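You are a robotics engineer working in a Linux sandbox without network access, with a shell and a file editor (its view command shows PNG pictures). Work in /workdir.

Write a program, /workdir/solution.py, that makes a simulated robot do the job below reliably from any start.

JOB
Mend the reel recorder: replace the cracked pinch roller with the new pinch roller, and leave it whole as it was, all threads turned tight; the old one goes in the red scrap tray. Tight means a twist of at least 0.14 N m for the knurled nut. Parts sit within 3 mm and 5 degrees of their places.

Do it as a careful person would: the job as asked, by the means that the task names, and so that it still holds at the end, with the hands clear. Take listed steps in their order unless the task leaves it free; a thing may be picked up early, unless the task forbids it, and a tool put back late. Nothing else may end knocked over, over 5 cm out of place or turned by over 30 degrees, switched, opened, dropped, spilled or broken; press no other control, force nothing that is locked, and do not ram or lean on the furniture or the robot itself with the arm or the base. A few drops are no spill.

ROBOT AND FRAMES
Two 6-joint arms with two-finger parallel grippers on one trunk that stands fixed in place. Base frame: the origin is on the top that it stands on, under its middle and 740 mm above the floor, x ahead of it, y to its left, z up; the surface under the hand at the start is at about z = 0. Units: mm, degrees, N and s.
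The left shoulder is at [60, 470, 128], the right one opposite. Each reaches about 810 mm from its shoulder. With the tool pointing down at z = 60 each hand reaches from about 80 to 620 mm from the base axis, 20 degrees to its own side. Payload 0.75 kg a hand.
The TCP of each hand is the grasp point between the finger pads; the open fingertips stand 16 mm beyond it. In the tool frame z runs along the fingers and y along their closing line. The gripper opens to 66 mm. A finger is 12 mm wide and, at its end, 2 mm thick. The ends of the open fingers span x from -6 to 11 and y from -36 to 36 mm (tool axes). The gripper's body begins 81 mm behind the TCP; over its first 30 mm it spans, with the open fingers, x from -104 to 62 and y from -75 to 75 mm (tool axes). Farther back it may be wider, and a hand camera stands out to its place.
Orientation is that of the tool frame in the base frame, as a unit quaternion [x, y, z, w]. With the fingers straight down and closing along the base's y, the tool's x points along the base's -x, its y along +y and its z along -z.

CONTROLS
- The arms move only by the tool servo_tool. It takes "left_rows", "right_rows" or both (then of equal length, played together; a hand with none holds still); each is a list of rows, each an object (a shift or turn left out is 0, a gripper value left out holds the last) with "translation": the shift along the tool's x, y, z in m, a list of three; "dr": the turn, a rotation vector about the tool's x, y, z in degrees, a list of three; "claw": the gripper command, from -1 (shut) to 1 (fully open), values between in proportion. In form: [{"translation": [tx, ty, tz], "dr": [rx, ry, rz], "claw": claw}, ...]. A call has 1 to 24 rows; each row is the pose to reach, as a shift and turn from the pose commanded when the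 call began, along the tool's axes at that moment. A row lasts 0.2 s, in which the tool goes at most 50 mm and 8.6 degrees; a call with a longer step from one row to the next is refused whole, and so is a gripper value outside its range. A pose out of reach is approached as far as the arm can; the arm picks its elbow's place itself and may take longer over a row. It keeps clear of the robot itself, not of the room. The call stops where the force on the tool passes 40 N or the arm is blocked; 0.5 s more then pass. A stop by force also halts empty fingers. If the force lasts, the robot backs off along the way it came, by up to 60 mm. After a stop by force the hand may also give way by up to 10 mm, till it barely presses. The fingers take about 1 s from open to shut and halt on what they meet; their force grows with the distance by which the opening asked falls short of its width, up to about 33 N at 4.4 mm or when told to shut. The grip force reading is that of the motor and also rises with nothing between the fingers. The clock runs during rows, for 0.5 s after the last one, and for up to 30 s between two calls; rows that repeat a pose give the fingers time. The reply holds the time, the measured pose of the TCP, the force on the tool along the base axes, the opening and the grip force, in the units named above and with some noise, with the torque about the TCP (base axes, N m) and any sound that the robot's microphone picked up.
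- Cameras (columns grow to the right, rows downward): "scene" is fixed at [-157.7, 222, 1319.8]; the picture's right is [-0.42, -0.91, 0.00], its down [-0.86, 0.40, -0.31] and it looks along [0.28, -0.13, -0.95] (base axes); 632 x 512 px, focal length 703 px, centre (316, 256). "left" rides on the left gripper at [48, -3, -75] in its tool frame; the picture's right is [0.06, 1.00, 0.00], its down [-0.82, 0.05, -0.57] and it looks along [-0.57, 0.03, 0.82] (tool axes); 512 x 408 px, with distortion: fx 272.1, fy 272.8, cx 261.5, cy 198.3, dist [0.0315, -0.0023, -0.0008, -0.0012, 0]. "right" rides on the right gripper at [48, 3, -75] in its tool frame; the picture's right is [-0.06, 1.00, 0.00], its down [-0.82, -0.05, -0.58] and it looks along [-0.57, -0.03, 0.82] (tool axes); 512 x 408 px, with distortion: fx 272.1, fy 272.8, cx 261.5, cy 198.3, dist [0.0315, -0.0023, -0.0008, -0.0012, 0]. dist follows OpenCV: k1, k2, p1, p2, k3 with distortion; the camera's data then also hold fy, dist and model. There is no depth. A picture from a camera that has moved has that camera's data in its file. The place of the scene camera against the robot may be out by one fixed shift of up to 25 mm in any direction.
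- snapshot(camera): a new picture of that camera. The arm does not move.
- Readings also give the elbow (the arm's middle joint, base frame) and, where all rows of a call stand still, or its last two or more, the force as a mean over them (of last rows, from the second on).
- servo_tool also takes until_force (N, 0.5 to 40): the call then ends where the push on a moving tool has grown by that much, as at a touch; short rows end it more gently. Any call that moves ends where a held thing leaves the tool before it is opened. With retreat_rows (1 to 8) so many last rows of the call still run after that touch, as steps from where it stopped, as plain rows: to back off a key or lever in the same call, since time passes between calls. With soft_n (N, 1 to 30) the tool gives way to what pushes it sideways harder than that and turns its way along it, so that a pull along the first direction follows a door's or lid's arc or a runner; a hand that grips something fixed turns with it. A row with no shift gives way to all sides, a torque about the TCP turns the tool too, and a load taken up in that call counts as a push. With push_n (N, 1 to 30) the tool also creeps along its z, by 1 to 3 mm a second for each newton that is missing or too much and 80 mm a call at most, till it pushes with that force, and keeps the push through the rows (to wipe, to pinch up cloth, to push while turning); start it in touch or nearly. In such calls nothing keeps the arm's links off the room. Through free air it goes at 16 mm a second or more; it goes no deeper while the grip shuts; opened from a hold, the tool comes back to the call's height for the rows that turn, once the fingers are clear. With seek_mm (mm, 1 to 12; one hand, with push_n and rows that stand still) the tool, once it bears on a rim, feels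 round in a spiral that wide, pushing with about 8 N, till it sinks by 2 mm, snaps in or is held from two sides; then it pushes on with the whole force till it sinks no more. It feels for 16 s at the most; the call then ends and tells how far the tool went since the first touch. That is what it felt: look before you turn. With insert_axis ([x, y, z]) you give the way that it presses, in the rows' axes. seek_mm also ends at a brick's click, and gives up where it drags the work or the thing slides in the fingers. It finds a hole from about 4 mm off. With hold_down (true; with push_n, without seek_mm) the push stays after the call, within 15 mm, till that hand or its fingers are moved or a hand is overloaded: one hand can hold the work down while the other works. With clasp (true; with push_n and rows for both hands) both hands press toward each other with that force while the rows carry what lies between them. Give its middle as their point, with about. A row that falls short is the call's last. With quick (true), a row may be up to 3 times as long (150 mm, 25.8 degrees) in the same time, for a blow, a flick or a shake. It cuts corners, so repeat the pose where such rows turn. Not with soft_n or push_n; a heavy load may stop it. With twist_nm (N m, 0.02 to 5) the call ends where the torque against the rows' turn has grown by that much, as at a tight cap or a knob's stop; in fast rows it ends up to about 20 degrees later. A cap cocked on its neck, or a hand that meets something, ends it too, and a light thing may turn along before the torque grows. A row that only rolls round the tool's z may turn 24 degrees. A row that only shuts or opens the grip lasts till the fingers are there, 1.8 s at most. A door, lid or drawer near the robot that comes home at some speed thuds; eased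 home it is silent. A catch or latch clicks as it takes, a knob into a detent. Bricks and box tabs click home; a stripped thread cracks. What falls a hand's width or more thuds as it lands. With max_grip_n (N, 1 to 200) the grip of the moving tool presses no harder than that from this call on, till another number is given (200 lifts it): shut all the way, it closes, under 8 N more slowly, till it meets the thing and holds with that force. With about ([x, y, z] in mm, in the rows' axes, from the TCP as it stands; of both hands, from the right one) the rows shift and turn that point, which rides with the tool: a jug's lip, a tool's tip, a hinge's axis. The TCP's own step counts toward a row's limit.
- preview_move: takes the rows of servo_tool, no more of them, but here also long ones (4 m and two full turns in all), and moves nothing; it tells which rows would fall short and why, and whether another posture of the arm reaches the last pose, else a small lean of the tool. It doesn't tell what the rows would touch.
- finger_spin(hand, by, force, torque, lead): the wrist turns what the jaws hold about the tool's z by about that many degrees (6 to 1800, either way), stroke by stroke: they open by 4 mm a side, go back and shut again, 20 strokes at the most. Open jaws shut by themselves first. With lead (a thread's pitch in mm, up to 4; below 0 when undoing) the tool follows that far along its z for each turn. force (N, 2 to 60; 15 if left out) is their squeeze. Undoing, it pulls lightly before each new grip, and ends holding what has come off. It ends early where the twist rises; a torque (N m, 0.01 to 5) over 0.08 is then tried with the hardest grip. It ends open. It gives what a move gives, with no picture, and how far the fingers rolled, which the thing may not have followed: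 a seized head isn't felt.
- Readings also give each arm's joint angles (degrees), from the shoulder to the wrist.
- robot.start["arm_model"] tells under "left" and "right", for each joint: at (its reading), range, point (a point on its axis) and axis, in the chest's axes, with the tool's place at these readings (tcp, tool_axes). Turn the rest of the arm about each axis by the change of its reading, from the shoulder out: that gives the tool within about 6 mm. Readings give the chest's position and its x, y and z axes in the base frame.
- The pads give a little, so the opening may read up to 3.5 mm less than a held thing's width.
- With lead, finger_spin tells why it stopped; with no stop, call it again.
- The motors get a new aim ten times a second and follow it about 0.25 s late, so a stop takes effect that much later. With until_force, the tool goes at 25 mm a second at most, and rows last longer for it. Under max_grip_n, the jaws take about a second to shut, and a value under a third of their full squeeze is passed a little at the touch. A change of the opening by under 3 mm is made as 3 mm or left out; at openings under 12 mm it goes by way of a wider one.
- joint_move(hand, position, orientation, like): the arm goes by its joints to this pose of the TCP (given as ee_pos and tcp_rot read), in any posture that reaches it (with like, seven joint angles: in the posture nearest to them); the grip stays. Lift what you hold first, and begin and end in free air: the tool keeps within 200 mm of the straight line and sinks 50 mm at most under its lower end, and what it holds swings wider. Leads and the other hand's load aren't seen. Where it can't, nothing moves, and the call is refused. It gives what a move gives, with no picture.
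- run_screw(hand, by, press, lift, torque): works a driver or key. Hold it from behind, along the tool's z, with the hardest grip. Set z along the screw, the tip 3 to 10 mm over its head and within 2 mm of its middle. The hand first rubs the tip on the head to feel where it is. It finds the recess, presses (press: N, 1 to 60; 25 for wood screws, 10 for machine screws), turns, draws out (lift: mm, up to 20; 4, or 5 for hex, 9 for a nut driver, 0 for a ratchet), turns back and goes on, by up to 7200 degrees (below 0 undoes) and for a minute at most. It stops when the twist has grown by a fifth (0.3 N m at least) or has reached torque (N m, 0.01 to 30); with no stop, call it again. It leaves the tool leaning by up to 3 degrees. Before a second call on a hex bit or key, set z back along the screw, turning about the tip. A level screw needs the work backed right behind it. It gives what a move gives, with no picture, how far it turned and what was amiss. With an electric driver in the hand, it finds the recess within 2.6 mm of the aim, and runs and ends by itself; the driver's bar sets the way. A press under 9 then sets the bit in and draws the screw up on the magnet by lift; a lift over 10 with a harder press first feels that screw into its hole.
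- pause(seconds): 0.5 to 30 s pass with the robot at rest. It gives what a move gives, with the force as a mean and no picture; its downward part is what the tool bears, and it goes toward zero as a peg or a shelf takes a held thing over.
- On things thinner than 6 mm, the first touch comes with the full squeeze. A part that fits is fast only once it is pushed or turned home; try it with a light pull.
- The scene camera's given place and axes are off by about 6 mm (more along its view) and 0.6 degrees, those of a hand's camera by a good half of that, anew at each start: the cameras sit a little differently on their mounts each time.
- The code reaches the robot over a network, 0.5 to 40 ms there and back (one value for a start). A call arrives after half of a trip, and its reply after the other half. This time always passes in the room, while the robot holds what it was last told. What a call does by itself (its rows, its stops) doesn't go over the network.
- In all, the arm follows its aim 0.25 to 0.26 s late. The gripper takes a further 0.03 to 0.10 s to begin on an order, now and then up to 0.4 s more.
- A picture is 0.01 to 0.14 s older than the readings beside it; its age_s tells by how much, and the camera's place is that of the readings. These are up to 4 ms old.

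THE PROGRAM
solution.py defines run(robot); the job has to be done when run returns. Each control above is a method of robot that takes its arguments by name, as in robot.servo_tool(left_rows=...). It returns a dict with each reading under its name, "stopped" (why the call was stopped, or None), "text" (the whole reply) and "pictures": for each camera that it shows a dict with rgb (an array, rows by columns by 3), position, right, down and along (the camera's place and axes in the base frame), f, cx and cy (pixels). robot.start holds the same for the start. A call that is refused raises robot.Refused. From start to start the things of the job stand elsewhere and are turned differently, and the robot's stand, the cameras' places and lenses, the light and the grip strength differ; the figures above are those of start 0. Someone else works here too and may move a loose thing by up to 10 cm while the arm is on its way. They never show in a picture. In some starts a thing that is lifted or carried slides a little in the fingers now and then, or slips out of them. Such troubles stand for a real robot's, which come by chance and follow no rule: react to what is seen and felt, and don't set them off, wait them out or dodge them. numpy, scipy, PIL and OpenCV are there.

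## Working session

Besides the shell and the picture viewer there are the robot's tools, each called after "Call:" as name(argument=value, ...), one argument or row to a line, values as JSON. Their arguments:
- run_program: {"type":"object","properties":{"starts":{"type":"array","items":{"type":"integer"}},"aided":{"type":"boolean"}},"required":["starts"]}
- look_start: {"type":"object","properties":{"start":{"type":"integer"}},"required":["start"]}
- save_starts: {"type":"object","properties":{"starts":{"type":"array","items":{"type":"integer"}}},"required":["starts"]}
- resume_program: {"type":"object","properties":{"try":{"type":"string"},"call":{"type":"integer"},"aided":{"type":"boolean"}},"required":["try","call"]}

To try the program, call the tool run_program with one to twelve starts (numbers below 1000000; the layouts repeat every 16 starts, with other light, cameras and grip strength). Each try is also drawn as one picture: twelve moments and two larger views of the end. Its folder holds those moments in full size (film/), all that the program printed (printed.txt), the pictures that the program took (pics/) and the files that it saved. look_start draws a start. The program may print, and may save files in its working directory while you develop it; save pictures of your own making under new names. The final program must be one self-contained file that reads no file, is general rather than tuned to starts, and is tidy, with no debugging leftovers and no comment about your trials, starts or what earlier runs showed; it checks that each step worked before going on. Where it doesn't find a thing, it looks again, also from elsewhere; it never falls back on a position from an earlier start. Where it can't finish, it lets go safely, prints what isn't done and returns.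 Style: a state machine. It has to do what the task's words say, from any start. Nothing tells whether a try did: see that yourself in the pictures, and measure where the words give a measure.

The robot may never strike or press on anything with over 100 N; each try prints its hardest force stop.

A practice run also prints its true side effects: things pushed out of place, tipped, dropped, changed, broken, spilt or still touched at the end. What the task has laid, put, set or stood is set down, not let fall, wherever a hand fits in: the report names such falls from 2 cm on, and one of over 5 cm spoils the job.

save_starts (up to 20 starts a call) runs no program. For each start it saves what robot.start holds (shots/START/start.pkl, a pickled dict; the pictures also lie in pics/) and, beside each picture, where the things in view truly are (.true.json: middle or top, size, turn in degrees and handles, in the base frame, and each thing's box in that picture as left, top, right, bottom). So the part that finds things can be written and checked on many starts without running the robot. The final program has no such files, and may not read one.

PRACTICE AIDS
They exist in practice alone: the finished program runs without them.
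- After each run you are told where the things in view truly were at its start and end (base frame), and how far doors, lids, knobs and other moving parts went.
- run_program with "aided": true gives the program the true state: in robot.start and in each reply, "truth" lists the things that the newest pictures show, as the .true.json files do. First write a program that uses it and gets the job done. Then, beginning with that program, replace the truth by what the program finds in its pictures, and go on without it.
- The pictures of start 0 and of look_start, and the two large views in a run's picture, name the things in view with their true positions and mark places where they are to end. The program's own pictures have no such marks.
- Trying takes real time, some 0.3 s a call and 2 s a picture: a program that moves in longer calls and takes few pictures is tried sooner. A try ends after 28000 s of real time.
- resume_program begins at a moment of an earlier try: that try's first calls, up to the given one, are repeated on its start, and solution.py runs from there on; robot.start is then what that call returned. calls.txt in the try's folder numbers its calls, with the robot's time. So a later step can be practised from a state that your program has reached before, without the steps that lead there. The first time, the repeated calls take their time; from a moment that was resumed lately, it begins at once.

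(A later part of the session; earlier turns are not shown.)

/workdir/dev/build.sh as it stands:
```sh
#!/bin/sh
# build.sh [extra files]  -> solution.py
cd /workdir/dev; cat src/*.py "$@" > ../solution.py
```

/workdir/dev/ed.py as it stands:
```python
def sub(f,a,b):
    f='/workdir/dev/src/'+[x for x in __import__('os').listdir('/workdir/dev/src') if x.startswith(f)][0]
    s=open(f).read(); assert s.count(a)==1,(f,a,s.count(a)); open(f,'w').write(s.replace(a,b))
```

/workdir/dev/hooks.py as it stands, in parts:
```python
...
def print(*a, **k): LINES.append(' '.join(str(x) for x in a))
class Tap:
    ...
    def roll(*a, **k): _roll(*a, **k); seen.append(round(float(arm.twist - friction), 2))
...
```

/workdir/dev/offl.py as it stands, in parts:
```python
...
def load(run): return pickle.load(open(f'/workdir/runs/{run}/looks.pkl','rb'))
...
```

View /workdir/v/a.png

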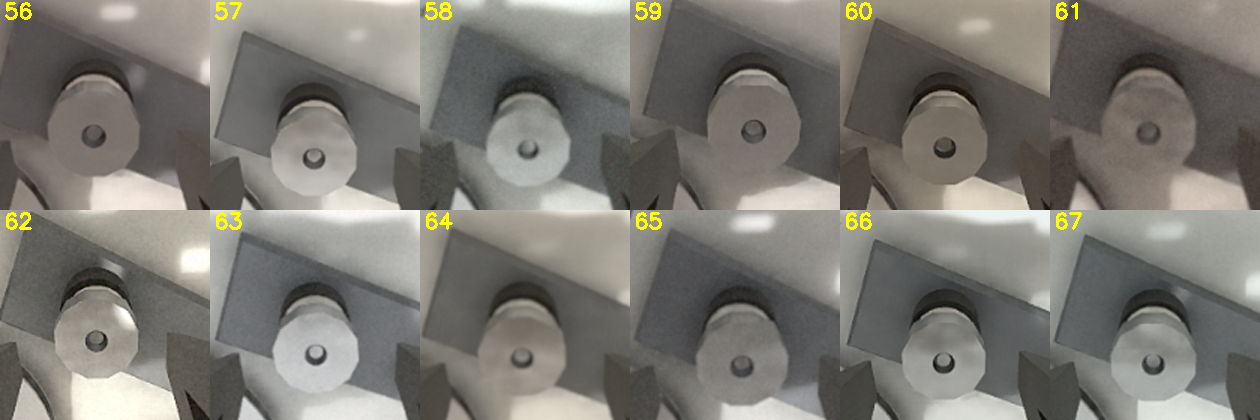

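```bash
cd /workdir; ls -d runs/027*; for d in runs/027*; do echo == $d; tail -42 $d/log.txt | cut -c1-170; done | head -120; grep -h twists runs/030*/log.txt
```

```text
runs/027_start28
== runs/027_start28
regrip nut 0.1 (n 42) hand 59.9 held [ 1.4  0.1 17.5] tw 0.01
off tw -0.17 open 24.0 j7 56.0 nut 0.6 (n 42) hand 60.0 held [ 1.4  0.1 17.5]
off tw -0.28 open 24.0 j7 56.4 nut 1.1 (n 41) hand 60.4 held [ 1.4  0.1 17.4]
off tw -0.30 open 24.0 j7 57.8 nut 1.7 (n 41) hand 61.8 held [ 1.4  0.1 17.5]
off tw -0.27 open 24.0 j7 58.6 nut 2.7 (n 40) hand 62.6 held [ 1.4  0.1 17.5]
off tw -0.25 open 24.0 j7 59.5 nut 3.6 (n 40) hand 63.3 held [ 1.3  0.1 17.5]
off tw -0.29 open 24.0 j7 60.8 nut 4.1 (n 40) hand 64.7 held [ 1.3  0.1 17.5]
off tw -0.29 open 24.0 j7 61.6 nut 4.9 (n 39) hand 65.5 held [ 1.3  0.1 17.5]
off tw -0.28 open 24.0 j7 62.3 nut 5.8 (n 40) hand 66.2 held [ 1.3  0.1 17.4]
off tw -0.27 open 24.0 j7 63.8 nut 7.0 (n 39) hand 67.7 held [ 1.3  0.1 17.4]
off tw -0.29 open 24.0 j7 64.6 nut 7.7 (n 41) hand 68.5 held [ 1.3  0.1 17.4]
off tw -0.25 open 23.8 j7 65.4 nut 9.0 (n 43) hand 69.4 held [ 1.3  0.1 17.4]
off tw -0.25 open 23.8 j7 66.6 nut 10.0 (n 41) hand 70.5 held [ 1.3  0.1 17.4]
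off tw -0.27 open 23.8 j7 67.5 nut 10.3 (n 42) hand 71.4 held [ 1.2  0.1 17.7]
off tw -0.22 open 23.8 j7 68.8 nut 9.2 (n 42) hand 72.7 held [ 1.2  0.1 17.6]
off tw -0.23 open 23.8 j7 69.9 nut 12.5 (n 42) hand 73.8 held [ 1.2  0.1 17.6]
off tw -0.22 open 23.8 j7 71.1 nut 13.0 (n 42) hand 74.9 held [ 1.2  0.1 17.6]
off tw -0.21 open 23.8 j7 72.0 nut 13.8 (n 39) hand 75.9 held [ 1.2  0.1 17.6]
off tw -0.17 open 23.8 j7 72.9 nut 15.9 (n 40) hand 76.9 held [ 1.2  0.1 17.6]
off tw -0.19 open 23.8 j7 74.0 nut 15.7 (n 36) hand 78.0 held [ 1.2  0.1 17.6]
off tw -0.17 open 23.8 j7 75.0 nut 15.2 (n 39) hand 79.0 held [ 1.2  0.1 17.6]
off tw -0.17 open 23.8 j7 75.8 nut 18.3 (n 41) hand 79.6 held [ 1.2  0.1 17.6]
off tw -0.13 open 23.8 j7 77.2 nut 20.1 (n 38) hand 81.0 held [ 1.3  0.1 17.5]
off tw -0.14 open 23.8 j7 77.8 nut 20.1 (n 38) hand 81.7 held [ 1.2  0.  17.6]
off tw -0.12 open 23.8 j7 79.2 nut 20.2 (n 38) hand 83.1 held [ 1.2  0.1 17.6]
CRASH Traceback (most recent call last):
  File "solution.py", line 1697, in run
    try: job.run()
         ~~~~~~~^^
  File "solution.py", line 1402, in run
    self.state = getattr(self, self.state.name.lower())()
                 ~~~~~~~~~~~~~~~~~~~~~~~~~~~~~~~~~~~~~~^^
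  File "solution.py", line 1690, in step
    return f(self)
  File "solution.py", line 1504, in tighten_nut
    elif self.wrench(np.median(running)) >= self.LEAST_TIGHT:
         ~~~~~~~~~~~^^^^^^^^^^^^^^^^^^^^
  File "solution.py", line 1727, in wrench
    raise KeyError
KeyError

END calls 538 t=654.2 looks 56 settle tries mean 1.4 cpu 10
twists [0.18, 0.27, 0.29] friction 0.04
twists [0.22, 0.26, 0.27, 0.27] friction 0.06
twists [0.18, 0.21, 0.22, 0.19, 0.29] friction 0.07
twists [0.2, 0.26, 0.24, 0.24] friction 0.07
twists [0.21, 0.2, 0.23, 0.2] friction 0.06
twists [0.23, 0.22, 0.19, 0.22] friction 0.06
twists [0.28] friction 0.06
twists [0.2, 0.22, 0.23, 0.21] friction 0.06
twists [0.18, 0.21, 0.24, 0.28] friction 0.06
twists [0.1, 0.19, 0.2, 0.23, 0.18] friction 0.07
twists [0.15, 0.24, 0.23, 0.22, 0.24] friction 0.06
twists [0.18, 0.25, 0.25, 0.23, 0.29] friction 0.05
```

```bash
cd /workdir; grep -n "^on\|^regrip\|^off\|^tw\|^start" runs/027_start28/log.txt | cut -c1-110 | head -60; sed -n '1705,1730p' runs/027_start28/solution.py | cut -c1-220
```

```text
15:start nut 11.5 (n 40) hand 60.3 held [-0.2  0.  17.2] tw 0.03 friction 0.06
16:on  tw 0.12 open 23.5 j7 55.1 nut 8.2 (n 39) hand 59.3 held [-0.4  0.1 17.2]
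17:on  tw 0.07 open 23.2 j7 53.3 nut 13.0 (n 40) hand 57.5 held [-0.5 -0.  17.1]
18:on  tw 0.05 open 23.2 j7 52.0 nut 9.3 (n 41) hand 56.2 held [-0.8  0.  17.2]
19:on  tw 0.03 open 23.0 j7 50.5 nut 8.5 (n 42) hand 54.7 held [-1.1 -0.  17.1]
20:on  tw 0.02 open 22.7 j7 49.0 nut 9.1 (n 38) hand 53.0 held [-1.4 -0.1 17.2]
21:on  tw 0.05 open 22.4 j7 47.5 nut 8.0 (n 40) hand 51.5 held [-1.6 -0.1 17.2]
22:on  tw 0.03 open 22.4 j7 46.2 nut 9.2 (n 38) hand 50.3 held [-1.7 -0.  17.3]
23:on  tw 0.13 open 22.1 j7 44.5 nut 8.8 (n 36) hand 48.6 held [-1.5  0.  17.3]
24:on  tw 0.20 open 22.1 j7 43.4 nut 8.7 (n 33) hand 47.7 held [-1.6  0.1 17.2]
25:on  tw 0.24 open 22.1 j7 41.9 nut 7.9 (n 34) hand 46.2 held [-1.5  0.1 17.2]
26:on  tw 0.30 open 22.1 j7 41.0 nut 10.6 (n 34) hand 45.2 held [-1.3  0.2 17.2]
27:on  tw 0.30 open 22.1 j7 39.6 nut 7.0 (n 32) hand 43.8 held [-1.4  0.1 17.3]
28:on  tw 0.30 open 22.1 j7 38.2 nut 4.7 (n 35) hand 42.3 held [-1.3  0.1 17.2]
29:on  tw 0.29 open 22.1 j7 36.5 nut 4.1 (n 32) hand 40.7 held [-1.3  0.2 17.2]
30:on  tw 0.29 open 22.1 j7 35.0 nut 1.6 (n 32) hand 39.3 held [-1.3  0.1 17.1]
31:on  tw 0.32 open 22.1 j7 33.3 nut 30.0 (n 29) hand 37.5 held [-1.3  0.1 17.1]
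33:regrip nut 0.1 (n 42) hand 59.9 held [ 1.4  0.1 17.5] tw 0.01
34:off tw -0.17 open 24.0 j7 56.0 nut 0.6 (n 42) hand 60.0 held [ 1.4  0.1 17.5]
35:off tw -0.28 open 24.0 j7 56.4 nut 1.1 (n 41) hand 60.4 held [ 1.4  0.1 17.4]
36:off tw -0.30 open 24.0 j7 57.8 nut 1.7 (n 41) hand 61.8 held [ 1.4  0.1 17.5]
37:off tw -0.27 open 24.0 j7 58.6 nut 2.7 (n 40) hand 62.6 held [ 1.4  0.1 17.5]
38:off tw -0.25 open 24.0 j7 59.5 nut 3.6 (n 40) hand 63.3 held [ 1.3  0.1 17.5]
39:off tw -0.29 open 24.0 j7 60.8 nut 4.1 (n 40) hand 64.7 held [ 1.3  0.1 17.5]
40:off tw -0.29 open 24.0 j7 61.6 nut 4.9 (n 39) hand 65.5 held [ 1.3  0.1 17.5]
41:off tw -0.28 open 24.0 j7 62.3 nut 5.8 (n 40) hand 66.2 held [ 1.3  0.1 17.4]
42:off tw -0.27 open 24.0 j7 63.8 nut 7.0 (n 39) hand 67.7 held [ 1.3  0.1 17.4]
43:off tw -0.29 open 24.0 j7 64.6 nut 7.7 (n 41) hand 68.5 held [ 1.3  0.1 17.4]
44:off tw -0.25 open 23.8 j7 65.4 nut 9.0 (n 43) hand 69.4 held [ 1.3  0.1 17.4]
45:off tw -0.25 open 23.8 j7 66.6 nut 10.0 (n 41) hand 70.5 held [ 1.3  0.1 17.4]
46:off tw -0.27 open 23.8 j7 67.5 nut 10.3 (n 42) hand 71.4 held [ 1.2  0.1 17.7]
47:off tw -0.22 open 23.8 j7 68.8 nut 9.2 (n 42) hand 72.7 held [ 1.2  0.1 17.6]
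48:off tw -0.23 open 23.8 j7 69.9 nut 12.5 (n 42) hand 73.8 held [ 1.2  0.1 17.6]
49:off tw -0.22 open 23.8 j7 71.1 nut 13.0 (n 42) hand 74.9 held [ 1.2  0.1 17.6]
50:off tw -0.21 open 23.8 j7 72.0 nut 13.8 (n 39) hand 75.9 held [ 1.2  0.1 17.6]
51:off tw -0.17 open 23.8 j7 72.9 nut 15.9 (n 40) hand 76.9 held [ 1.2  0.1 17.6]
52:off tw -0.19 open 23.8 j7 74.0 nut 15.7 (n 36) hand 78.0 held [ 1.2  0.1 17.6]
53:off tw -0.17 open 23.8 j7 75.0 nut 15.2 (n 39) hand 79.0 held [ 1.2  0.1 17.6]
54:off tw -0.17 open 23.8 j7 75.8 nut 18.3 (n 41) hand 79.6 held [ 1.2  0.1 17.6]
55:off tw -0.13 open 23.8 j7 77.2 nut 20.1 (n 38) hand 81.0 held [ 1.3  0.1 17.5]
56:off tw -0.14 open 23.8 j7 77.8 nut 20.1 (n 38) hand 81.7 held [ 1.2  0.  17.6]
57:off tw -0.12 open 23.8 j7 79.2 nut 20.2 (n 38) hand 83.1 held [ 1.2  0.1 17.6]
RESUME = ('026_start28', 340)
def polygon(r,z,per=4):
    a=np.radians(np.arange(13)*30); c=np.stack([r*np.cos(a),r*np.sin(a),0*a+z],1)
    return np.concatenate([segment(c[k]+(c[k+1]-c[k])*.12,c[k+1]-(c[k+1]-c[k])*.12,unit((c[k]+c[k+1])*[1,1,0]),per) for k in range(12)])
def nut_yaw(H):
    nut=H.bench.nut; v=H.look(); old=nut.edges
    nut.edges=np.concatenate([polygon(12.45,11),polygon(12.45,1.9)])
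    f=max([nut.fit(v,upright((*POST,95.6),y),[.5,.5,1,.3,.3,8],(3,2,2,2)) for y in range(0,30,5)],key=lambda f:f.count)
    nut.edges=old
    return 'nut %.1f (n %d) hand %.1f held %s'%(yaw_of(f.pose)%30,f.count,H.arm.heading(v.tool),(inverse(v.tool)@f.pose)[:3,3])
def wrench(self, friction):
    H=self.hands; arm=H.arm
    print('start',nut_yaw(H),'tw %.2f'%arm.twist,'friction %.2f'%friction)
    for k in range(16):
        arm.roll(1.5,hold=2); t=arm.twist
        print('on  tw %.2f'%t,'open',arm.opening,'j7 %.1f'%arm.angles[5],nut_yaw(H))
        if t>0.48: break
    H.regrip_nut(arm.headings.mean(),200)
    print('regrip',nut_yaw(H),'tw %.2f'%arm.twist)
    for k in range(24):
        arm.roll(-1.0,hold=2); t=arm.twist
        print('off tw %.2f'%t,'open',arm.opening,'j7 %.1f'%arm.angles[5],nut_yaw(H))
    raise KeyError
Job.wrench = wrench
```

```bash
cd /workdir/dev; cat > e6.py <<'EOF'
from ed import sub
sub('70', '''        """Turns the nut on in small steps; tells whether the twist, net of the wrist's friction, has shown it tight."""
        arm, twists = self.hands.arm, []
        for _ in range(24):
            arm.roll(1.2, hold=2)
            twists.append(arm.twist - friction)
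            if sum(twist >= self.TIGHT for twist in twists) >= 4 or twists[-1] >= 1.5 * self.TIGHT:
                return True
        return False
''', '''        """Turns the nut in small steps through the stiff end of its thread; tells whether the twist shows it tight."""
        arm, stiff_steps = self.hands.arm, 0
        for _ in range(36):
            arm.roll(1.2, hold=2)
            twist = arm.twist - friction
            stiff_steps += twist >= self.TIGHT
            if stiff_steps == 12 or twist >= self.HOME:
                return True
        return stiff_steps >= 4
''')
sub('70', '''    TIGHT = 0.18  # N m over the twist of free running
''', '''    TIGHT, HOME = 0.18, 0.28  # N m over the twist of free running
''')
EOF
python3 e6.py; awk 'length>120' src/*.py; ./build.sh hooks.py
```

```text
(no output)
```

Call:
run_program(
  starts=[63,64,44,58,62,49],
  aided=true,
)

```text
start 63: the program ran to its end; ended at 597 s after 475 calls; force stops 0; side effects: none; picture: runs/041_start63/film.png
truly, at the start (base frame, mm): reel recorder middle [216.0, -19.0, 58.0], turned -92.0 degrees; new pinch roller middle [165.0, 173.0, 19.0], turned -92.0 degrees; head cover middle [173.0, -18.0, 90.0], turned -92.0 degrees; red scrap tray top [167.0, -238.0, 16.0], turned -92.0 degrees; recorder project board middle [234.0, -20.0, 6.0], turned -92.0 degrees; recorder leaflet middle [517.0, -11.0, 133.0], turned -99.0 degrees; red scrap tray middle [167.0, -238.0, 22.0], turned -92.0 degrees
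truly, at the end (base frame, mm): reel recorder middle [216.0, -19.0, 58.0], turned -92.0 degrees; new pinch roller middle [169.0, -41.0, 81.0], turned -92.0 degrees; knurled nut middle [170.0, -41.0, 101.0], turned -78.0 degrees; head cover middle [173.0, -18.0, 90.0], turned -92.0 degrees; cracked pinch roller middle [168.0, -239.0, 23.0], turned -92.0 degrees; red scrap tray top [167.0, -237.0, 16.0], turned -92.0 degrees; red scrap tray middle [167.0, -237.0, 22.0], turned -92.0 degrees; orange t-shirt middle [420.0, 494.0, 39.0], its own corners (two of the hem, then the upper outer ends) [[415.0, 413.0, 6.0], [397.0, 489.0, 5.0], [518.0, 510.0, 5.0], [347.0, 433.0, 7.0]], the middle of its top edge [473.0, 586.0, 6.0], 17% lying open; wash tub middle [430.0, 485.0, 43.0], turned -90.0 degrees; recorder project board middle [234.0, -20.0, 6.0], turned -92.0 degrees

start 64: the program ran to its end; ended at 598 s after 474 calls; force stops 0; side effects: none; picture: runs/041_start64/film.png
truly, at the start (base frame, mm): reel recorder middle [207.0, 6.0, 58.0], turned -98.0 degrees; new pinch roller middle [178.0, 202.0, 19.0], turned -98.0 degrees; head cover middle [165.0, 12.0, 90.0], turned -98.0 degrees; red scrap tray top [135.0, -206.0, 16.0], turned -98.0 degrees; recorder project board middle [225.0, 4.0, 6.0], turned -98.0 degrees; red scrap tray middle [135.0, -206.0, 22.0], turned -98.0 degrees; recorder leaflet middle [553.0, 101.0, 133.0], turned -90.0 degrees
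truly, at the end (base frame, mm): reel recorder middle [207.0, 6.0, 58.0], turned -98.0 degrees; new pinch roller middle [159.0, -11.0, 81.0], turned -98.0 degrees; knurled nut middle [158.0, -11.0, 101.0], turned -93.0 degrees; head cover middle [165.0, 12.0, 90.0], turned -98.0 degrees; cracked pinch roller middle [135.0, -207.0, 23.0], turned -98.0 degrees; red scrap tray top [135.0, -206.0, 16.0], turned -98.0 degrees; orange t-shirt middle [420.0, 544.0, 39.0], its own corners (two of the hem, then the upper outer ends) [[416.0, 463.0, 6.0], [397.0, 539.0, 5.0], [518.0, 560.0, 5.0], [347.0, 483.0, 7.0]], the middle of its top edge [473.0, 636.0, 6.0], 17% lying open; red scrap tray middle [135.0, -206.0, 22.0], turned -98.0 degrees; wash tub middle [430.0, 535.0, 43.0], turned -90.0 degrees; recorder leaflet middle [553.0, 101.0, 133.0], turned -90.0 degrees

start 44: the program ran to its end; ended at 655 s after 534 calls; force stops 0; side effects: none; picture: runs/041_start44/film.png
truly, at the start (base frame, mm): reel recorder middle [251.0, 72.0, 58.0], turned -76.0 degrees; new pinch roller middle [149.0, 242.0, 19.0], turned -76.0 degrees; head cover middle [209.0, 61.0, 90.0], turned -76.0 degrees; red scrap tray top [265.0, -152.0, 16.0], turned -76.0 degrees; red scrap tray middle [265.0, -152.0, 22.0], turned -76.0 degrees; recorder project board middle [269.0, 76.0, 6.0], turned -76.0 degrees; recorder leaflet middle [584.0, 44.0, 133.0], turned -89.0 degrees
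truly, at the end (base frame, mm): reel recorder middle [251.0, 72.0, 58.0], turned -76.0 degrees; new pinch roller middle [212.0, 37.0, 81.0], turned -76.0 degrees; knurled nut middle [212.0, 37.0, 101.0], turned -69.0 degrees; head cover middle [209.0, 61.0, 90.0], turned -75.0 degrees; cracked pinch roller middle [265.0, -152.0, 23.0], turned -74.0 degrees; red scrap tray top [265.0, -152.0, 16.0], turned -76.0 degrees; red scrap tray middle [265.0, -152.0, 22.0], turned -76.0 degrees; orange t-shirt middle [470.0, 544.0, 39.0], its own corners (two of the hem, then the upper outer ends) [[466.0, 463.0, 6.0], [447.0, 539.0, 5.0], [568.0, 560.0, 5.0], [397.0, 483.0, 7.0]], the middle of its top edge [523.0, 636.0, 6.0], 17% lying open; wash tub middle [480.0, 535.0, 43.0], turned -90.0 degrees; recorder project board middle [269.0, 76.0, 6.0], turned -76.0 degrees

start 58: the program ran to its end; ended at 597 s after 471 calls; force stops 0; side effects: none; picture: runs/041_start58/film.png
truly, at the start (base frame, mm): reel recorder middle [255.0, 1.0, 58.0], turned -92.0 degrees; new pinch roller middle [203.0, 193.0, 19.0], turned -92.0 degrees; head cover middle [212.0, 3.0, 90.0], turned -92.0 degrees; red scrap tray top [206.0, -217.0, 16.0], turned -92.0 degrees; red scrap tray middle [206.0, -217.0, 22.0], turned -92.0 degrees; recorder project board middle [273.0, 1.0, 6.0], turned -92.0 degrees; recorder leaflet middle [587.0, -63.0, 133.0], turned -95.0 degrees
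truly, at the end (base frame, mm): reel recorder middle [255.0, 1.0, 58.0], turned -92.0 degrees; new pinch roller middle [208.0, -21.0, 81.0], turned -92.0 degrees; knurled nut middle [208.0, -21.0, 101.0], turned -80.0 degrees; head cover middle [212.0, 3.0, 90.0], turned -92.0 degrees; cracked pinch roller middle [207.0, -218.0, 23.0], turned -84.0 degrees; red scrap tray top [206.0, -217.0, 16.0], turned -92.0 degrees; red scrap tray middle [206.0, -217.0, 22.0], turned -92.0 degrees; orange t-shirt middle [470.0, 444.0, 39.0], its own corners (two of the hem, then the upper outer ends) [[465.0, 363.0, 6.0], [447.0, 439.0, 5.0], [568.0, 460.0, 5.0], [397.0, 383.0, 7.0]], the middle of its top edge [523.0, 536.0, 6.0], 17% lying open; wash tub middle [480.0, 435.0, 43.0], turned -90.0 degrees

start 62: the program ran to its end; ended at 630 s after 507 calls; force stops 0; side effects: none; picture: runs/041_start62/film.png
truly, at the start (base frame, mm): reel recorder middle [261.0, -68.0, 58.0], turned -80.0 degrees; new pinch roller middle [171.0, 109.0, 19.0], turned -80.0 degrees; head cover middle [219.0, -76.0, 90.0], turned -80.0 degrees; red scrap tray top [259.0, -292.0, 16.0], turned -80.0 degrees; recorder project board middle [279.0, -65.0, 6.0], turned -80.0 degrees; red scrap tray middle [259.0, -292.0, 22.0], turned -80.0 degrees; recorder leaflet middle [589.0, 61.0, 133.0], turned -92.0 degrees
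truly, at the end (base frame, mm): reel recorder middle [261.0, -67.0, 58.0], turned -80.0 degrees; new pinch roller middle [220.0, -100.0, 81.0], turned -79.0 degrees; head cover middle [219.0, -75.0, 90.0], turned -80.0 degrees; cracked pinch roller middle [260.0, -292.0, 23.0], turned -76.0 degrees; red scrap tray top [259.0, -291.0, 16.0], turned -80.0 degrees; red scrap tray middle [259.0, -291.0, 22.0], turned -80.0 degrees; orange t-shirt middle [470.0, 494.0, 39.0], its own corners (two of the hem, then the upper outer ends) [[465.0, 413.0, 6.0], [447.0, 489.0, 5.0], [568.0, 510.0, 5.0], [397.0, 433.0, 7.0]], the middle of its top edge [523.0, 586.0, 6.0], 17% lying open; wash tub middle [480.0, 485.0, 43.0], turned -90.0 degrees; recorder project board middle [279.0, -64.0, 6.0], turned -80.0 degrees

start 49: the program ran to its end; ended at 654 s after 533 calls; force stops 0; side effects: none; picture: runs/041_start49/film.png
truly, at the start (base frame, mm): reel recorder middle [204.0, -60.0, 58.0], turned -90.0 degrees; new pinch roller middle [148.0, 130.0, 19.0], turned -90.0 degrees; head cover middle [161.0, -60.0, 90.0], turned -90.0 degrees; red scrap tray top [161.0, -280.0, 16.0], turned -90.0 degrees; orange t-shirt middle [470.0, 494.0, 39.0], its own corners (two of the hem, then the upper outer ends) [[465.0, 413.0, 6.0], [447.0, 489.0, 5.0], [568.0, 510.0, 5.0], [397.0, 433.0, 7.0]], the middle of its top edge [523.0, 586.0, 6.0], 17% lying open; wash tub middle [480.0, 485.0, 43.0], turned -90.0 degrees; red scrap tray middle [161.0, -280.0, 22.0], turned -90.0 degrees
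truly, at the end (base frame, mm): reel recorder middle [204.0, -59.0, 58.0], turned -90.0 degrees; new pinch roller middle [159.0, -83.0, 81.0], turned -91.0 degrees; head cover middle [161.0, -59.0, 90.0], turned -90.0 degrees; cracked pinch roller middle [163.0, -280.0, 23.0], turned -91.0 degrees; red scrap tray top [161.0, -279.0, 16.0], turned -90.0 degrees; red scrap tray middle [161.0, -279.0, 22.0], turned -90.0 degrees; orange t-shirt middle [470.0, 494.0, 39.0], its own corners (two of the hem, then the upper outer ends) [[465.0, 413.0, 6.0], [447.0, 489.0, 5.0], [568.0, 510.0, 5.0], [397.0, 433.0, 7.0]], the middle of its top edge [523.0, 586.0, 6.0], 17% lying open; wash tub middle [480.0, 485.0, 43.0], turned -90.0 degrees; recorder project board middle [222.0, -60.0, 6.0], turned -90.0 degrees; recorder leaflet middle [552.0, 113.0, 133.0], turned -101.0 degrees
```

```bash
cd /workdir/dev; ./build.sh; python3 - <<'EOF'
import glob,pickle
for d in sorted(glob.glob('/workdir/runs/041_start*')):
    L=pickle.load(open(d+'/looks.pkl','rb')); ys=[]
    for l in L:
        T={t['name']:t for t in l['truth'] or [] if 'centre' in t}
        if 'knurled nut' in T and l['rec']: ys.append((l['tag'][:7],T['knurled nut']['centre'][2],T['knurled nut']['yaw']-l['rec']['yaw']))
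    print(d[-7:],ys[0],[y for y in ys if y[0]=='TIGHTEN'][-2:])
    for x in open(d+'/log.txt'):
        if x.startswith(('twists','Trouble','CRASH')) or 'crack\'' in x or ('heard' in x and 'pop' not in x and 'snap' not in x): print('   ',x.strip()[:200])
EOF
```

```text
start44 ('REMOVE_', 101.0, 0.0) [('TIGHTEN', 101.0, 11.0), ('TIGHTEN', 101.0, 7.0)]
    twists [0.15, 0.22, 0.25, 0.24, 0.27, 0.45] friction 0.06
start49 ('REMOVE_', 101.0, 0.0) [('TIGHTEN', 101.0, 10.0), ('TIGHTEN', 101.0, 8.0)]
    twists [0.14, 0.27, 0.28] friction 0.05
start58 ('REMOVE_', 101.0, 0.0) [('TIGHTEN', 101.0, 20.0), ('TIGHTEN', 101.0, 12.0)]
    twists [0.16, 0.18, 0.18, 0.25, 0.24, 0.2, 0.25, 0.3] friction 0.05
start62 ('REMOVE_', 101.0, 0.0) [('TIGHTEN', 101.0, 64.0), ('TIGHTEN', 101.0, 58.0)]
    twists [0.13, 0.19, 0.21, 0.23, 0.25, 0.29] friction 0.06
start63 ('REMOVE_', 101.0, 0.0) [('TIGHTEN', 101.0, 15.0), ('TIGHTEN', 101.0, 14.0)]
    twists [0.16, 0.27, 0.42] friction 0.06
start64 ('REMOVE_', 101.0, 0.0) [('TIGHTEN', 101.0, 10.0), ('TIGHTEN', 101.0, 5.0)]
    twists [0.16, 0.2, 0.23, 0.24, 0.27, 0.43] friction 0.05
```

```bash
cd /workdir/dev; cat > e7.py <<'EOF'
from ed import sub
sub('70', '''        """Turns the nut in small steps through the stiff end of its thread; tells whether the twist shows it tight."""
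        arm, stiff_steps = self.hands.arm, 0
        for _ in range(36):
            arm.roll(1.2, hold=2)
            twist = arm.twist - friction
            stiff_steps += twist >= self.TIGHT
            if stiff_steps == 12 or twist >= self.HOME:
                return True
        return stiff_steps >= 4
''', '''        """Eases the nut through the stiff end of its thread; tells whether the twist has shown it tight."""
        arm, stiff = self.hands.arm, []
        for _ in range(44):
            arm.roll(0.6 if stiff else 1.2, hold=2)
            twist = arm.twist - friction
            if twist >= self.TIGHT:
                stiff.append(twist)
            if len(stiff) == 14 or twist >= self.HOME:
                break
        if len(stiff) < 4 and twist < self.HOME:
            return False
        print(f"The knurled nut is turned tight, with {max(stiff):.2f} N m.")
        return True
''')
sub('70', 'TIGHT, HOME = 0.18, 0.28', 'TIGHT, HOME = 0.18, 0.27')
EOF
python3 e7.py; ./build.sh; cp ../solution.py final_042.py; awk 'length>120' ../solution.py; diff final_040.py final_042.py; python3 -m py_compile final_042.py && echo compiled
```

```text
1659c1659
<     TIGHT = 0.18  # N m over the twist of free running
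---
>     TIGHT, HOME = 0.18, 0.27  # N m over the twist of free running
1792,1799c1792,1804
<         """Turns the nut on in small steps; tells whether the twist, net of the wrist's friction, has shown it tight."""
<         arm, twists = self.hands.arm, []
<         for _ in range(24):
<             arm.roll(1.2, hold=2)
<             twists.append(arm.twist - friction)
<             if sum(twist >= self.TIGHT for twist in twists) >= 4 or twists[-1] >= 1.5 * self.TIGHT:
<                 return True
<         return False
---
>         """Eases the nut through the stiff end of its thread; tells whether the twist has shown it tight."""
>         arm, stiff = self.hands.arm, []
>         for _ in range(44):
>             arm.roll(0.6 if stiff else 1.2, hold=2)
>             twist = arm.twist - friction
>             if twist >= self.TIGHT:
>                 stiff.append(twist)
>             if len(stiff) == 14 or twist >= self.HOME:
>                 break
>         if len(stiff) < 4 and twist < self.HOME:
>             return False
>         print(f"The knurled nut is turned tight, with {max(stiff):.2f} N m.")
>         return True
compiled
```

Call:
run_program(
  starts=[68,69,70,71,72,73,74,75,76,77,78,79],
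)

```text
start 68: the program ran to its end; ended at 586 s after 476 calls; force stops 0; side effects: none; picture: runs/042_start68/film.png
truly, at the start (base frame, mm): reel recorder middle [252.0, -26.0, 58.0], turned -88.0 degrees; new pinch roller middle [189.0, 162.0, 19.0], turned -88.0 degrees; head cover middle [209.0, -28.0, 90.0], turned -88.0 degrees; red scrap tray top [218.0, -248.0, 16.0], turned -88.0 degrees; recorder project board middle [270.0, -26.0, 6.0], turned -88.0 degrees; red scrap tray middle [218.0, -248.0, 22.0], turned -88.0 degrees; recorder leaflet middle [534.0, 170.0, 133.0], turned -87.0 degrees
truly, at the end (base frame, mm): reel recorder middle [252.0, -27.0, 58.0], turned -88.0 degrees; new pinch roller middle [207.0, -52.0, 81.0], turned -88.0 degrees; knurled nut middle [207.0, -52.0, 101.0], turned -82.0 degrees; head cover middle [209.0, -28.0, 90.0], turned -88.0 degrees; cracked pinch roller middle [218.0, -249.0, 23.0], turned -87.0 degrees; red scrap tray top [218.0, -248.0, 16.0], turned -88.0 degrees; red scrap tray middle [218.0, -248.0, 22.0], turned -88.0 degrees; orange t-shirt middle [420.0, 544.0, 39.0], its own corners (two of the hem, then the upper outer ends) [[416.0, 463.0, 6.0], [397.0, 539.0, 5.0], [518.0, 560.0, 5.0], [347.0, 483.0, 7.0]], the middle of its top edge [473.0, 636.0, 6.0], 17% lying open; wash tub middle [430.0, 535.0, 43.0], turned -90.0 degrees; recorder leaflet middle [534.0, 170.0, 133.0], turned -87.0 degrees; recorder project board middle [270.0, -26.0, 6.0], turned -88.0 degrees
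The knurled nut is turned tight, with 0.37 N m.
The recorder is mended.

start 69: the program ran to its end; ended at 631 s after 498 calls; force stops 0; side effects: none; picture: runs/042_start69/film.png
truly, at the start (base frame, mm): reel recorder middle [231.0, -46.0, 58.0], turned -82.0 degrees; new pinch roller middle [147.0, 134.0, 19.0], turned -82.0 degrees; head cover middle [189.0, -52.0, 90.0], turned -82.0 degrees; red scrap tray top [221.0, -269.0, 16.0], turned -82.0 degrees; recorder project board middle [249.0, -43.0, 6.0], turned -82.0 degrees; red scrap tray middle [221.0, -269.0, 22.0], turned -82.0 degrees; recorder leaflet middle [585.0, 61.0, 133.0], turned -85.0 degrees
truly, at the end (base frame, mm): reel recorder middle [231.0, -46.0, 58.0], turned -82.0 degrees; new pinch roller middle [189.0, -76.0, 81.0], turned -82.0 degrees; head cover middle [189.0, -52.0, 90.0], turned -82.0 degrees; cracked pinch roller middle [222.0, -270.0, 23.0], turned -80.0 degrees; red scrap tray top [222.0, -269.0, 16.0], turned -82.0 degrees; red scrap tray middle [222.0, -269.0, 22.0], turned -82.0 degrees; orange t-shirt middle [470.0, 444.0, 39.0], its own corners (two of the hem, then the upper outer ends) [[465.0, 363.0, 6.0], [447.0, 439.0, 5.0], [568.0, 460.0, 5.0], [397.0, 383.0, 7.0]], the middle of its top edge [523.0, 536.0, 6.0], 17% lying open; wash tub middle [480.0, 435.0, 43.0], turned -90.0 degrees; recorder project board middle [249.0, -43.0, 6.0], turned -82.0 degrees
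The knurled nut is turned tight, with 0.30 N m.
The recorder is mended.

start 70: the program ran to its end; ended at 605 s after 486 calls; force stops 0; side effects: none; picture: runs/042_start70/film.png
truly, at the start (base frame, mm): reel recorder middle [206.0, -46.0, 58.0], turned -97.0 degrees; new pinch roller middle [171.0, 149.0, 19.0], turned -96.0 degrees; head cover middle [164.0, -42.0, 90.0], turned -97.0 degrees; red scrap tray top [140.0, -260.0, 16.0], turned -96.0 degrees; orange t-shirt middle [470.0, 494.0, 39.0], its own corners (two of the hem, then the upper outer ends) [[465.0, 413.0, 6.0], [447.0, 489.0, 5.0], [568.0, 510.0, 5.0], [397.0, 433.0, 7.0]], the middle of its top edge [523.0, 586.0, 6.0], 17% lying open; wash tub middle [480.0, 485.0, 43.0], turned -90.0 degrees; red scrap tray middle [140.0, -260.0, 22.0], turned -96.0 degrees; recorder project board middle [224.0, -48.0, 6.0], turned -96.0 degrees
truly, at the end (base frame, mm): reel recorder middle [207.0, -46.0, 58.0], turned -97.0 degrees; new pinch roller middle [158.0, -64.0, 81.0], turned -96.0 degrees; knurled nut middle [158.0, -64.0, 101.0], turned -90.0 degrees; head cover middle [164.0, -41.0, 90.0], turned -97.0 degrees; cracked pinch roller middle [141.0, -261.0, 23.0], turned -95.0 degrees; red scrap tray top [140.0, -260.0, 16.0], turned -97.0 degrees; red scrap tray middle [140.0, -260.0, 22.0], turned -97.0 degrees; orange t-shirt middle [470.0, 494.0, 39.0], its own corners (two of the hem, then the upper outer ends) [[465.0, 413.0, 6.0], [447.0, 489.0, 5.0], [568.0, 510.0, 5.0], [397.0, 433.0, 7.0]], the middle of its top edge [523.0, 586.0, 6.0], 17% lying open; wash tub middle [480.0, 485.0, 43.0], turned -90.0 degrees; recorder project board middle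 [224.0, -48.0, 6.0], turned -97.0 degrees
The knurled nut is turned tight, with 0.42 N m.
The recorder is mended.

start 71: the program ran to its end; ended at 617 s after 481 calls; force stops 0; side effects: none; picture: runs/042_start71/film.png
truly, at the start (base frame, mm): reel recorder middle [229.0, 40.0, 58.0], turned -80.0 degrees; new pinch roller middle [139.0, 217.0, 19.0], turned -80.0 degrees; head cover middle [186.0, 33.0, 90.0], turned -80.0 degrees; red scrap tray top [226.0, -184.0, 16.0], turned -80.0 degrees; red scrap tray middle [226.0, -184.0, 22.0], turned -80.0 degrees; recorder project board middle [246.0, 43.0, 6.0], turned -80.0 degrees; recorder leaflet middle [553.0, 179.0, 133.0], turned -93.0 degrees
truly, at the end (base frame, mm): reel recorder middle [229.0, 40.0, 58.0], turned -80.0 degrees; new pinch roller middle [187.0, 8.0, 81.0], turned -80.0 degrees; knurled nut middle [188.0, 8.0, 101.0], turned -72.0 degrees; head cover middle [186.0, 32.0, 90.0], turned -80.0 degrees; cracked pinch roller middle [227.0, -186.0, 23.0], turned -80.0 degrees; red scrap tray top [226.0, -184.0, 16.0], turned -80.0 degrees; red scrap tray middle [226.0, -184.0, 22.0], turned -80.0 degrees; orange t-shirt middle [470.0, 544.0, 39.0], its own corners (two of the hem, then the upper outer ends) [[465.0, 463.0, 6.0], [447.0, 539.0, 5.0], [568.0, 560.0, 5.0], [397.0, 483.0, 7.0]], the middle of its top edge [523.0, 636.0, 6.0], 17% lying open; wash tub middle [480.0, 535.0, 43.0], turned -90.0 degrees; recorder leaflet middle [553.0, 179.0, 133.0], turned -93.0 degrees; recorder project board middle [246.0, 43.0, 6.0], turned -80.0 degrees
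The knurled nut is turned tight, with 0.27 N m.
The recorder is mended.

start 72: the program ran to its end; ended at 631 s after 497 calls; force stops 0; side effects: none; picture: runs/042_start72/film.png
truly, at the start (base frame, mm): reel recorder middle [246.0, -3.0, 58.0], turned -77.0 degrees; new pinch roller middle [147.0, 168.0, 19.0], turned -77.0 degrees; head cover middle [204.0, -13.0, 90.0], turned -77.0 degrees; red scrap tray top [256.0, -227.0, 16.0], turned -77.0 degrees; recorder project board middle [264.0, 1.0, 6.0], turned -77.0 degrees; red scrap tray middle [256.0, -227.0, 22.0], turned -77.0 degrees; recorder leaflet middle [590.0, -17.0, 133.0], turned -95.0 degrees
truly, at the end (base frame, mm): reel recorder middle [246.0, -4.0, 58.0], turned -77.0 degrees; new pinch roller middle [207.0, -38.0, 81.0], turned -77.0 degrees; knurled nut middle [207.0, -38.0, 101.0], turned -86.0 degrees; head cover middle [204.0, -14.0, 90.0], turned -77.0 degrees; cracked pinch roller middle [256.0, -229.0, 23.0], turned -76.0 degrees; red scrap tray top [256.0, -227.0, 16.0], turned -77.0 degrees; red scrap tray middle [256.0, -227.0, 22.0], turned -77.0 degrees; orange t-shirt middle [470.0, 494.0, 39.0], its own corners (two of the hem, then the upper outer ends) [[465.0, 413.0, 6.0], [447.0, 489.0, 5.0], [568.0, 510.0, 5.0], [397.0, 433.0, 7.0]], the middle of its top edge [523.0, 586.0, 6.0], 17% lying open; wash tub middle [480.0, 485.0, 43.0], turned -90.0 degrees
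The knurled nut is turned tight, with 0.26 N m.
The recorder is mended.

start 73: the program ran to its end; ended at 604 s after 472 calls; force stops 0; side effects: none; picture: runs/042_start73/film.png
truly, at the start (base frame, mm): reel recorder middle [195.0, 11.0, 58.0], turned -94.0 degrees; new pinch roller middle [151.0, 204.0, 19.0], turned -94.0 degrees; head cover middle [152.0, 14.0, 90.0], turned -94.0 degrees; red scrap tray top [138.0, -206.0, 16.0], turned -94.0 degrees; recorder leaflet middle [563.0, 18.0, 133.0], turned -91.0 degrees; recorder project board middle [213.0, 10.0, 6.0], turned -94.0 degrees; red scrap tray middle [138.0, -206.0, 22.0], turned -94.0 degrees; orange t-shirt middle [470.0, 494.0, 39.0], its own corners (two of the hem, then the upper outer ends) [[465.0, 413.0, 6.0], [447.0, 489.0, 5.0], [568.0, 510.0, 5.0], [397.0, 433.0, 7.0]], the middle of its top edge [523.0, 586.0, 6.0], 17% lying open; wash tub middle [480.0, 485.0, 43.0], turned -90.0 degrees
truly, at the end (base frame, mm): reel recorder middle [195.0, 11.0, 58.0], turned -94.0 degrees; new pinch roller middle [147.0, -10.0, 81.0], turned -94.0 degrees; knurled nut middle [147.0, -10.0, 101.0], turned -84.0 degrees; head cover middle [152.0, 14.0, 90.0], turned -94.0 degrees; cracked pinch roller middle [138.0, -207.0, 23.0], turned -92.0 degrees; red scrap tray top [138.0, -206.0, 16.0], turned -94.0 degrees; orange t-shirt middle [470.0, 494.0, 39.0], its own corners (two of the hem, then the upper outer ends) [[465.0, 413.0, 6.0], [447.0, 489.0, 5.0], [568.0, 510.0, 5.0], [397.0, 433.0, 7.0]], the middle of its top edge [523.0, 586.0, 6.0], 17% lying open; red scrap tray middle [138.0, -206.0, 22.0], turned -94.0 degrees; wash tub middle [480.0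, 485.0, 43.0], turned -90.0 degrees
The knurled nut is turned tight, with 0.28 N m.
The recorder is mended.

start 74: the program ran to its end; ended at 637 s after 513 calls; force stops 0; side effects: none; picture: runs/042_start74/film.png
truly, at the start (base frame, mm): reel recorder middle [255.0, 1.0, 58.0], turned -92.0 degrees; new pinch roller middle [203.0, 193.0, 19.0], turned -92.0 degrees; head cover middle [212.0, 3.0, 90.0], turned -92.0 degrees; red scrap tray top [206.0, -217.0, 16.0], turned -92.0 degrees; red scrap tray middle [206.0, -217.0, 22.0], turned -92.0 degrees; recorder project board middle [273.0, 1.0, 6.0], turned -92.0 degrees; recorder leaflet middle [587.0, -63.0, 133.0], turned -95.0 degrees; orange t-shirt middle [470.0, 444.0, 39.0], its own corners (two of the hem, then the upper outer ends) [[465.0, 363.0, 6.0], [447.0, 439.0, 5.0], [568.0, 460.0, 5.0], [397.0, 383.0, 7.0]], the middle of its top edge [523.0, 536.0, 6.0], 17% lying open; wash tub middle [480.0, 435.0, 43.0], turned -90.0 degrees
truly, at the end (base frame, mm): reel recorder middle [255.0, 2.0, 58.0], turned -92.0 degrees; new pinch roller middle [208.0, -21.0, 81.0], turned -92.0 degrees; knurled nut middle [208.0, -21.0, 101.0], turned -86.0 degrees; head cover middle [212.0, 3.0, 90.0], turned -92.0 degrees; cracked pinch roller middle [207.0, -219.0, 23.0], turned -92.0 degrees; red scrap tray top [206.0, -217.0, 16.0], turned -92.0 degrees; red scrap tray middle [206.0, -217.0, 22.0], turned -92.0 degrees; orange t-shirt middle [470.0, 444.0, 39.0], its own corners (two of the hem, then the upper outer ends) [[465.0, 363.0, 6.0], [447.0, 439.0, 5.0], [568.0, 460.0, 5.0], [397.0, 383.0, 7.0]], the middle of its top edge [523.0, 536.0, 6.0], 17% lying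 open; wash tub middle [480.0, 435.0, 43.0], turned -90.0 degrees
The knurled nut is turned tight, with 0.40 N m.
The recorder is mended.

start 75: the program ran to its end; ended at 550 s after 301 calls; force stops 0; side effects: none; picture: runs/042_start75/film.png
truly, at the start (base frame, mm): reel recorder middle [293.0, -27.0, 58.0], turned -96.0 degrees; new pinch roller middle [257.0, 169.0, 19.0], turned -96.0 degrees; head cover middle [250.0, -22.0, 90.0], turned -96.0 degrees; red scrap tray top [226.0, -240.0, 16.0], turned -96.0 degrees; red scrap tray middle [226.0, -240.0, 22.0], turned -96.0 degrees; recorder project board middle [311.0, -28.0, 6.0], turned -96.0 degrees; recorder leaflet middle [588.0, 27.0, 133.0], turned -89.0 degrees
truly, at the end (base frame, mm): reel recorder middle [293.0, -26.0, 58.0], turned -96.0 degrees; new pinch roller middle [257.0, 169.0, 19.0], turned -96.0 degrees; dust washer middle [245.0, -45.0, 91.0], turned -96.0 degrees; knurled nut middle [244.0, -45.0, 101.0], turned -96.0 degrees; head cover middle [285.0, -193.0, 69.0], turned -56.0 degrees; cracked pinch roller middle [245.0, -45.0, 81.0], turned -96.0 degrees; red scrap tray top [226.0, -240.0, 16.0], turned -96.0 degrees; red scrap tray middle [226.0, -240.0, 22.0], turned -96.0 degrees; orange t-shirt middle [470.0, 494.0, 39.0], its own corners (two of the hem, then the upper outer ends) [[465.0, 413.0, 6.0], [447.0, 489.0, 5.0], [568.0, 510.0, 5.0], [397.0, 433.0, 7.0]], the middle of its top edge [523.0, 586.0, 6.0], 17% lying open; wash tub middle [480.0, 485.0, 43.0], turned -90.0 degrees; recorder project board middle [311.0, -28.0, 6.0], turned -96.0 degrees
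Trouble in the step 'take off the head cover': the right arm was stopped (stopped in row 7 (right hand): the held thing left the tool; the commanded pose is now the measured one).
Trouble in the step 'take off the head cover': the head cover is not to be found.
Trouble in the step 'take off the head cover': the head cover cannot be picked up.
Trouble in the step 'take off the head cover': the head cover cannot be picked up.
Trouble in the step 'take off the head cover': the head cover cannot be picked up.
Not done: take off the head cover; unscrew the knurled nut; lift off the dust washer; put the cracked roller in the scrap tray; fit the new roller; put the dust washer back; put the knurled nut back; turn the knurled nut tight; snap the head cover home; check that the cracked roller lies in the tray.

start 76: the program ran to its end; ended at 630 s after 503 calls; force stops 0; side effects: none; picture: runs/042_start76/film.png
truly, at the start (base frame, mm): reel recorder middle [251.0, 72.0, 58.0], turned -76.0 degrees; new pinch roller middle [149.0, 242.0, 19.0], turned -76.0 degrees; head cover middle [209.0, 61.0, 90.0], turned -76.0 degrees; red scrap tray top [265.0, -152.0, 16.0], turned -76.0 degrees; recorder project board middle [268.0, 76.0, 6.0], turned -76.0 degrees; recorder leaflet middle [584.0, 44.0, 133.0], turned -89.0 degrees; red scrap tray middle [265.0, -152.0, 22.0], turned -76.0 degrees
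truly, at the end (base frame, mm): reel recorder middle [251.0, 72.0, 58.0], turned -76.0 degrees; new pinch roller middle [213.0, 37.0, 81.0], turned -83.0 degrees; head cover middle [209.0, 61.0, 90.0], turned -76.0 degrees; cracked pinch roller middle [265.0, -153.0, 23.0], turned -75.0 degrees; red scrap tray top [265.0, -152.0, 16.0], turned -76.0 degrees; red scrap tray middle [265.0, -152.0, 22.0], turned -76.0 degrees; orange t-shirt middle [470.0, 544.0, 39.0], its own corners (two of the hem, then the upper outer ends) [[465.0, 463.0, 6.0], [447.0, 539.0, 5.0], [568.0, 560.0, 5.0], [397.0, 483.0, 7.0]], the middle of its top edge [523.0, 636.0, 6.0], 17% lying open; wash tub middle [480.0, 535.0, 43.0], turned -90.0 degrees; recorder project board middle [268.0, 76.0, 6.0], turned -76.0 degrees
The knurled nut is turned tight, with 0.38 N m.
The recorder is mended.

start 77: the program ran to its end; ended at 618 s after 499 calls; force stops 0; side effects: none; picture: runs/042_start77/film.png
truly, at the start (base frame, mm): reel recorder middle [200.0, 33.0, 58.0], turned -92.0 degrees; new pinch roller middle [150.0, 225.0, 19.0], turned -92.0 degrees; head cover middle [157.0, 34.0, 90.0], turned -92.0 degrees; red scrap tray top [150.0, -186.0, 16.0], turned -92.0 degrees; recorder leaflet middle [582.0, -34.0, 133.0], turned -83.0 degrees; recorder project board middle [218.0, 32.0, 6.0], turned -92.0 degrees; red scrap tray middle [150.0, -186.0, 22.0], turned -92.0 degrees; orange t-shirt middle [470.0, 494.0, 39.0], its own corners (two of the hem, then the upper outer ends) [[465.0, 413.0, 6.0], [447.0, 489.0, 5.0], [568.0, 510.0, 5.0], [397.0, 433.0, 7.0]], the middle of its top edge [523.0, 586.0, 6.0], 17% lying open; wash tub middle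 [480.0, 485.0, 43.0], turned -90.0 degrees
truly, at the end (base frame, mm): reel recorder middle [200.0, 33.0, 58.0], turned -92.0 degrees; new pinch roller middle [154.0, 11.0, 81.0], turned -93.0 degrees; knurled nut middle [153.0, 10.0, 101.0], turned -86.0 degrees; head cover middle [157.0, 34.0, 90.0], turned -92.0 degrees; cracked pinch roller middle [150.0, -186.0, 23.0], turned -93.0 degrees; red scrap tray top [150.0, -186.0, 16.0], turned -92.0 degrees; orange t-shirt middle [470.0, 494.0, 39.0], its own corners (two of the hem, then the upper outer ends) [[465.0, 413.0, 6.0], [447.0, 489.0, 5.0], [568.0, 510.0, 5.0], [397.0, 433.0, 7.0]], the middle of its top edge [523.0, 586.0, 6.0], 17% lying open; red scrap tray middle [150.0, -186.0, 22.0], turned -92.0 degrees; wash tub middle [480.0, 485.0, 43.0], turned -90.0 degrees; recorder project board middle [218.0, 32.0, 6.0], turned -92.0 degrees
The knurled nut is turned tight, with 0.32 N m.
The recorder is mended.

start 78: the program ran to its end; ended at 620 s after 502 calls; force stops 0; side effects: none; picture: runs/042_start78/film.png
truly, at the start (base frame, mm): reel recorder middle [261.0, -68.0, 58.0], turned -80.0 degrees; new pinch roller middle [171.0, 109.0, 19.0], turned -80.0 degrees; head cover middle [219.0, -76.0, 90.0], turned -80.0 degrees; red scrap tray top [259.0, -292.0, 16.0], turned -80.0 degrees; recorder project board middle [279.0, -65.0, 6.0], turned -80.0 degrees; red scrap tray middle [259.0, -292.0, 22.0], turned -80.0 degrees; recorder leaflet middle [589.0, 61.0, 133.0], turned -92.0 degrees
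truly, at the end (base frame, mm): reel recorder middle [261.0, -68.0, 58.0], turned -80.0 degrees; new pinch roller middle [220.0, -100.0, 81.0], turned -80.0 degrees; head cover middle [219.0, -75.0, 90.0], turned -80.0 degrees; cracked pinch roller middle [261.0, -292.0, 23.0], turned -79.0 degrees; red scrap tray top [260.0, -292.0, 16.0], turned -80.0 degrees; red scrap tray middle [260.0, -292.0, 22.0], turned -80.0 degrees; orange t-shirt middle [470.0, 494.0, 39.0], its own corners (two of the hem, then the upper outer ends) [[465.0, 413.0, 6.0], [447.0, 489.0, 5.0], [568.0, 510.0, 5.0], [397.0, 433.0, 7.0]], the middle of its top edge [523.0, 586.0, 6.0], 17% lying open; wash tub middle [480.0, 485.0, 43.0], turned -90.0 degrees; recorder project board middle [279.0, -64.0, 6.0], turned -80.0 degrees
The knurled nut is turned tight, with 0.30 N m.
The recorder is mended.

start 79: the program ran to its end; ended at 601 s after 480 calls; force stops 0; side effects: none; picture: runs/042_start79/film.png
truly, at the start (base frame, mm): reel recorder middle [216.0, -19.0, 58.0], turned -92.0 degrees; new pinch roller middle [165.0, 173.0, 19.0], turned -92.0 degrees; head cover middle [173.0, -18.0, 90.0], turned -92.0 degrees; red scrap tray top [167.0, -238.0, 16.0], turned -92.0 degrees; recorder project board middle [234.0, -20.0, 6.0], turned -92.0 degrees; red scrap tray middle [167.0, -238.0, 22.0], turned -92.0 degrees; recorder leaflet middle [517.0, -11.0, 133.0], turned -99.0 degrees
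truly, at the end (base frame, mm): reel recorder middle [216.0, -20.0, 58.0], turned -92.0 degrees; new pinch roller middle [169.0, -42.0, 81.0], turned -92.0 degrees; knurled nut middle [169.0, -42.0, 101.0], turned -86.0 degrees; head cover middle [173.0, -19.0, 90.0], turned -92.0 degrees; cracked pinch roller middle [168.0, -240.0, 23.0], turned -92.0 degrees; red scrap tray top [167.0, -238.0, 16.0], turned -92.0 degrees; red scrap tray middle [167.0, -238.0, 22.0], turned -92.0 degrees; orange t-shirt middle [420.0, 494.0, 39.0], its own corners (two of the hem, then the upper outer ends) [[415.0, 413.0, 6.0], [397.0, 489.0, 5.0], [518.0, 510.0, 5.0], [347.0, 433.0, 7.0]], the middle of its top edge [473.0, 586.0, 6.0], 17% lying open; wash tub middle [430.0, 485.0, 43.0], turned -90.0 degrees; recorder project board middle [234.0, -20.0, 6.0], turned -92.0 degrees
The knurled nut is turned tight, with 0.42 N m.
The recorder is mended.
```

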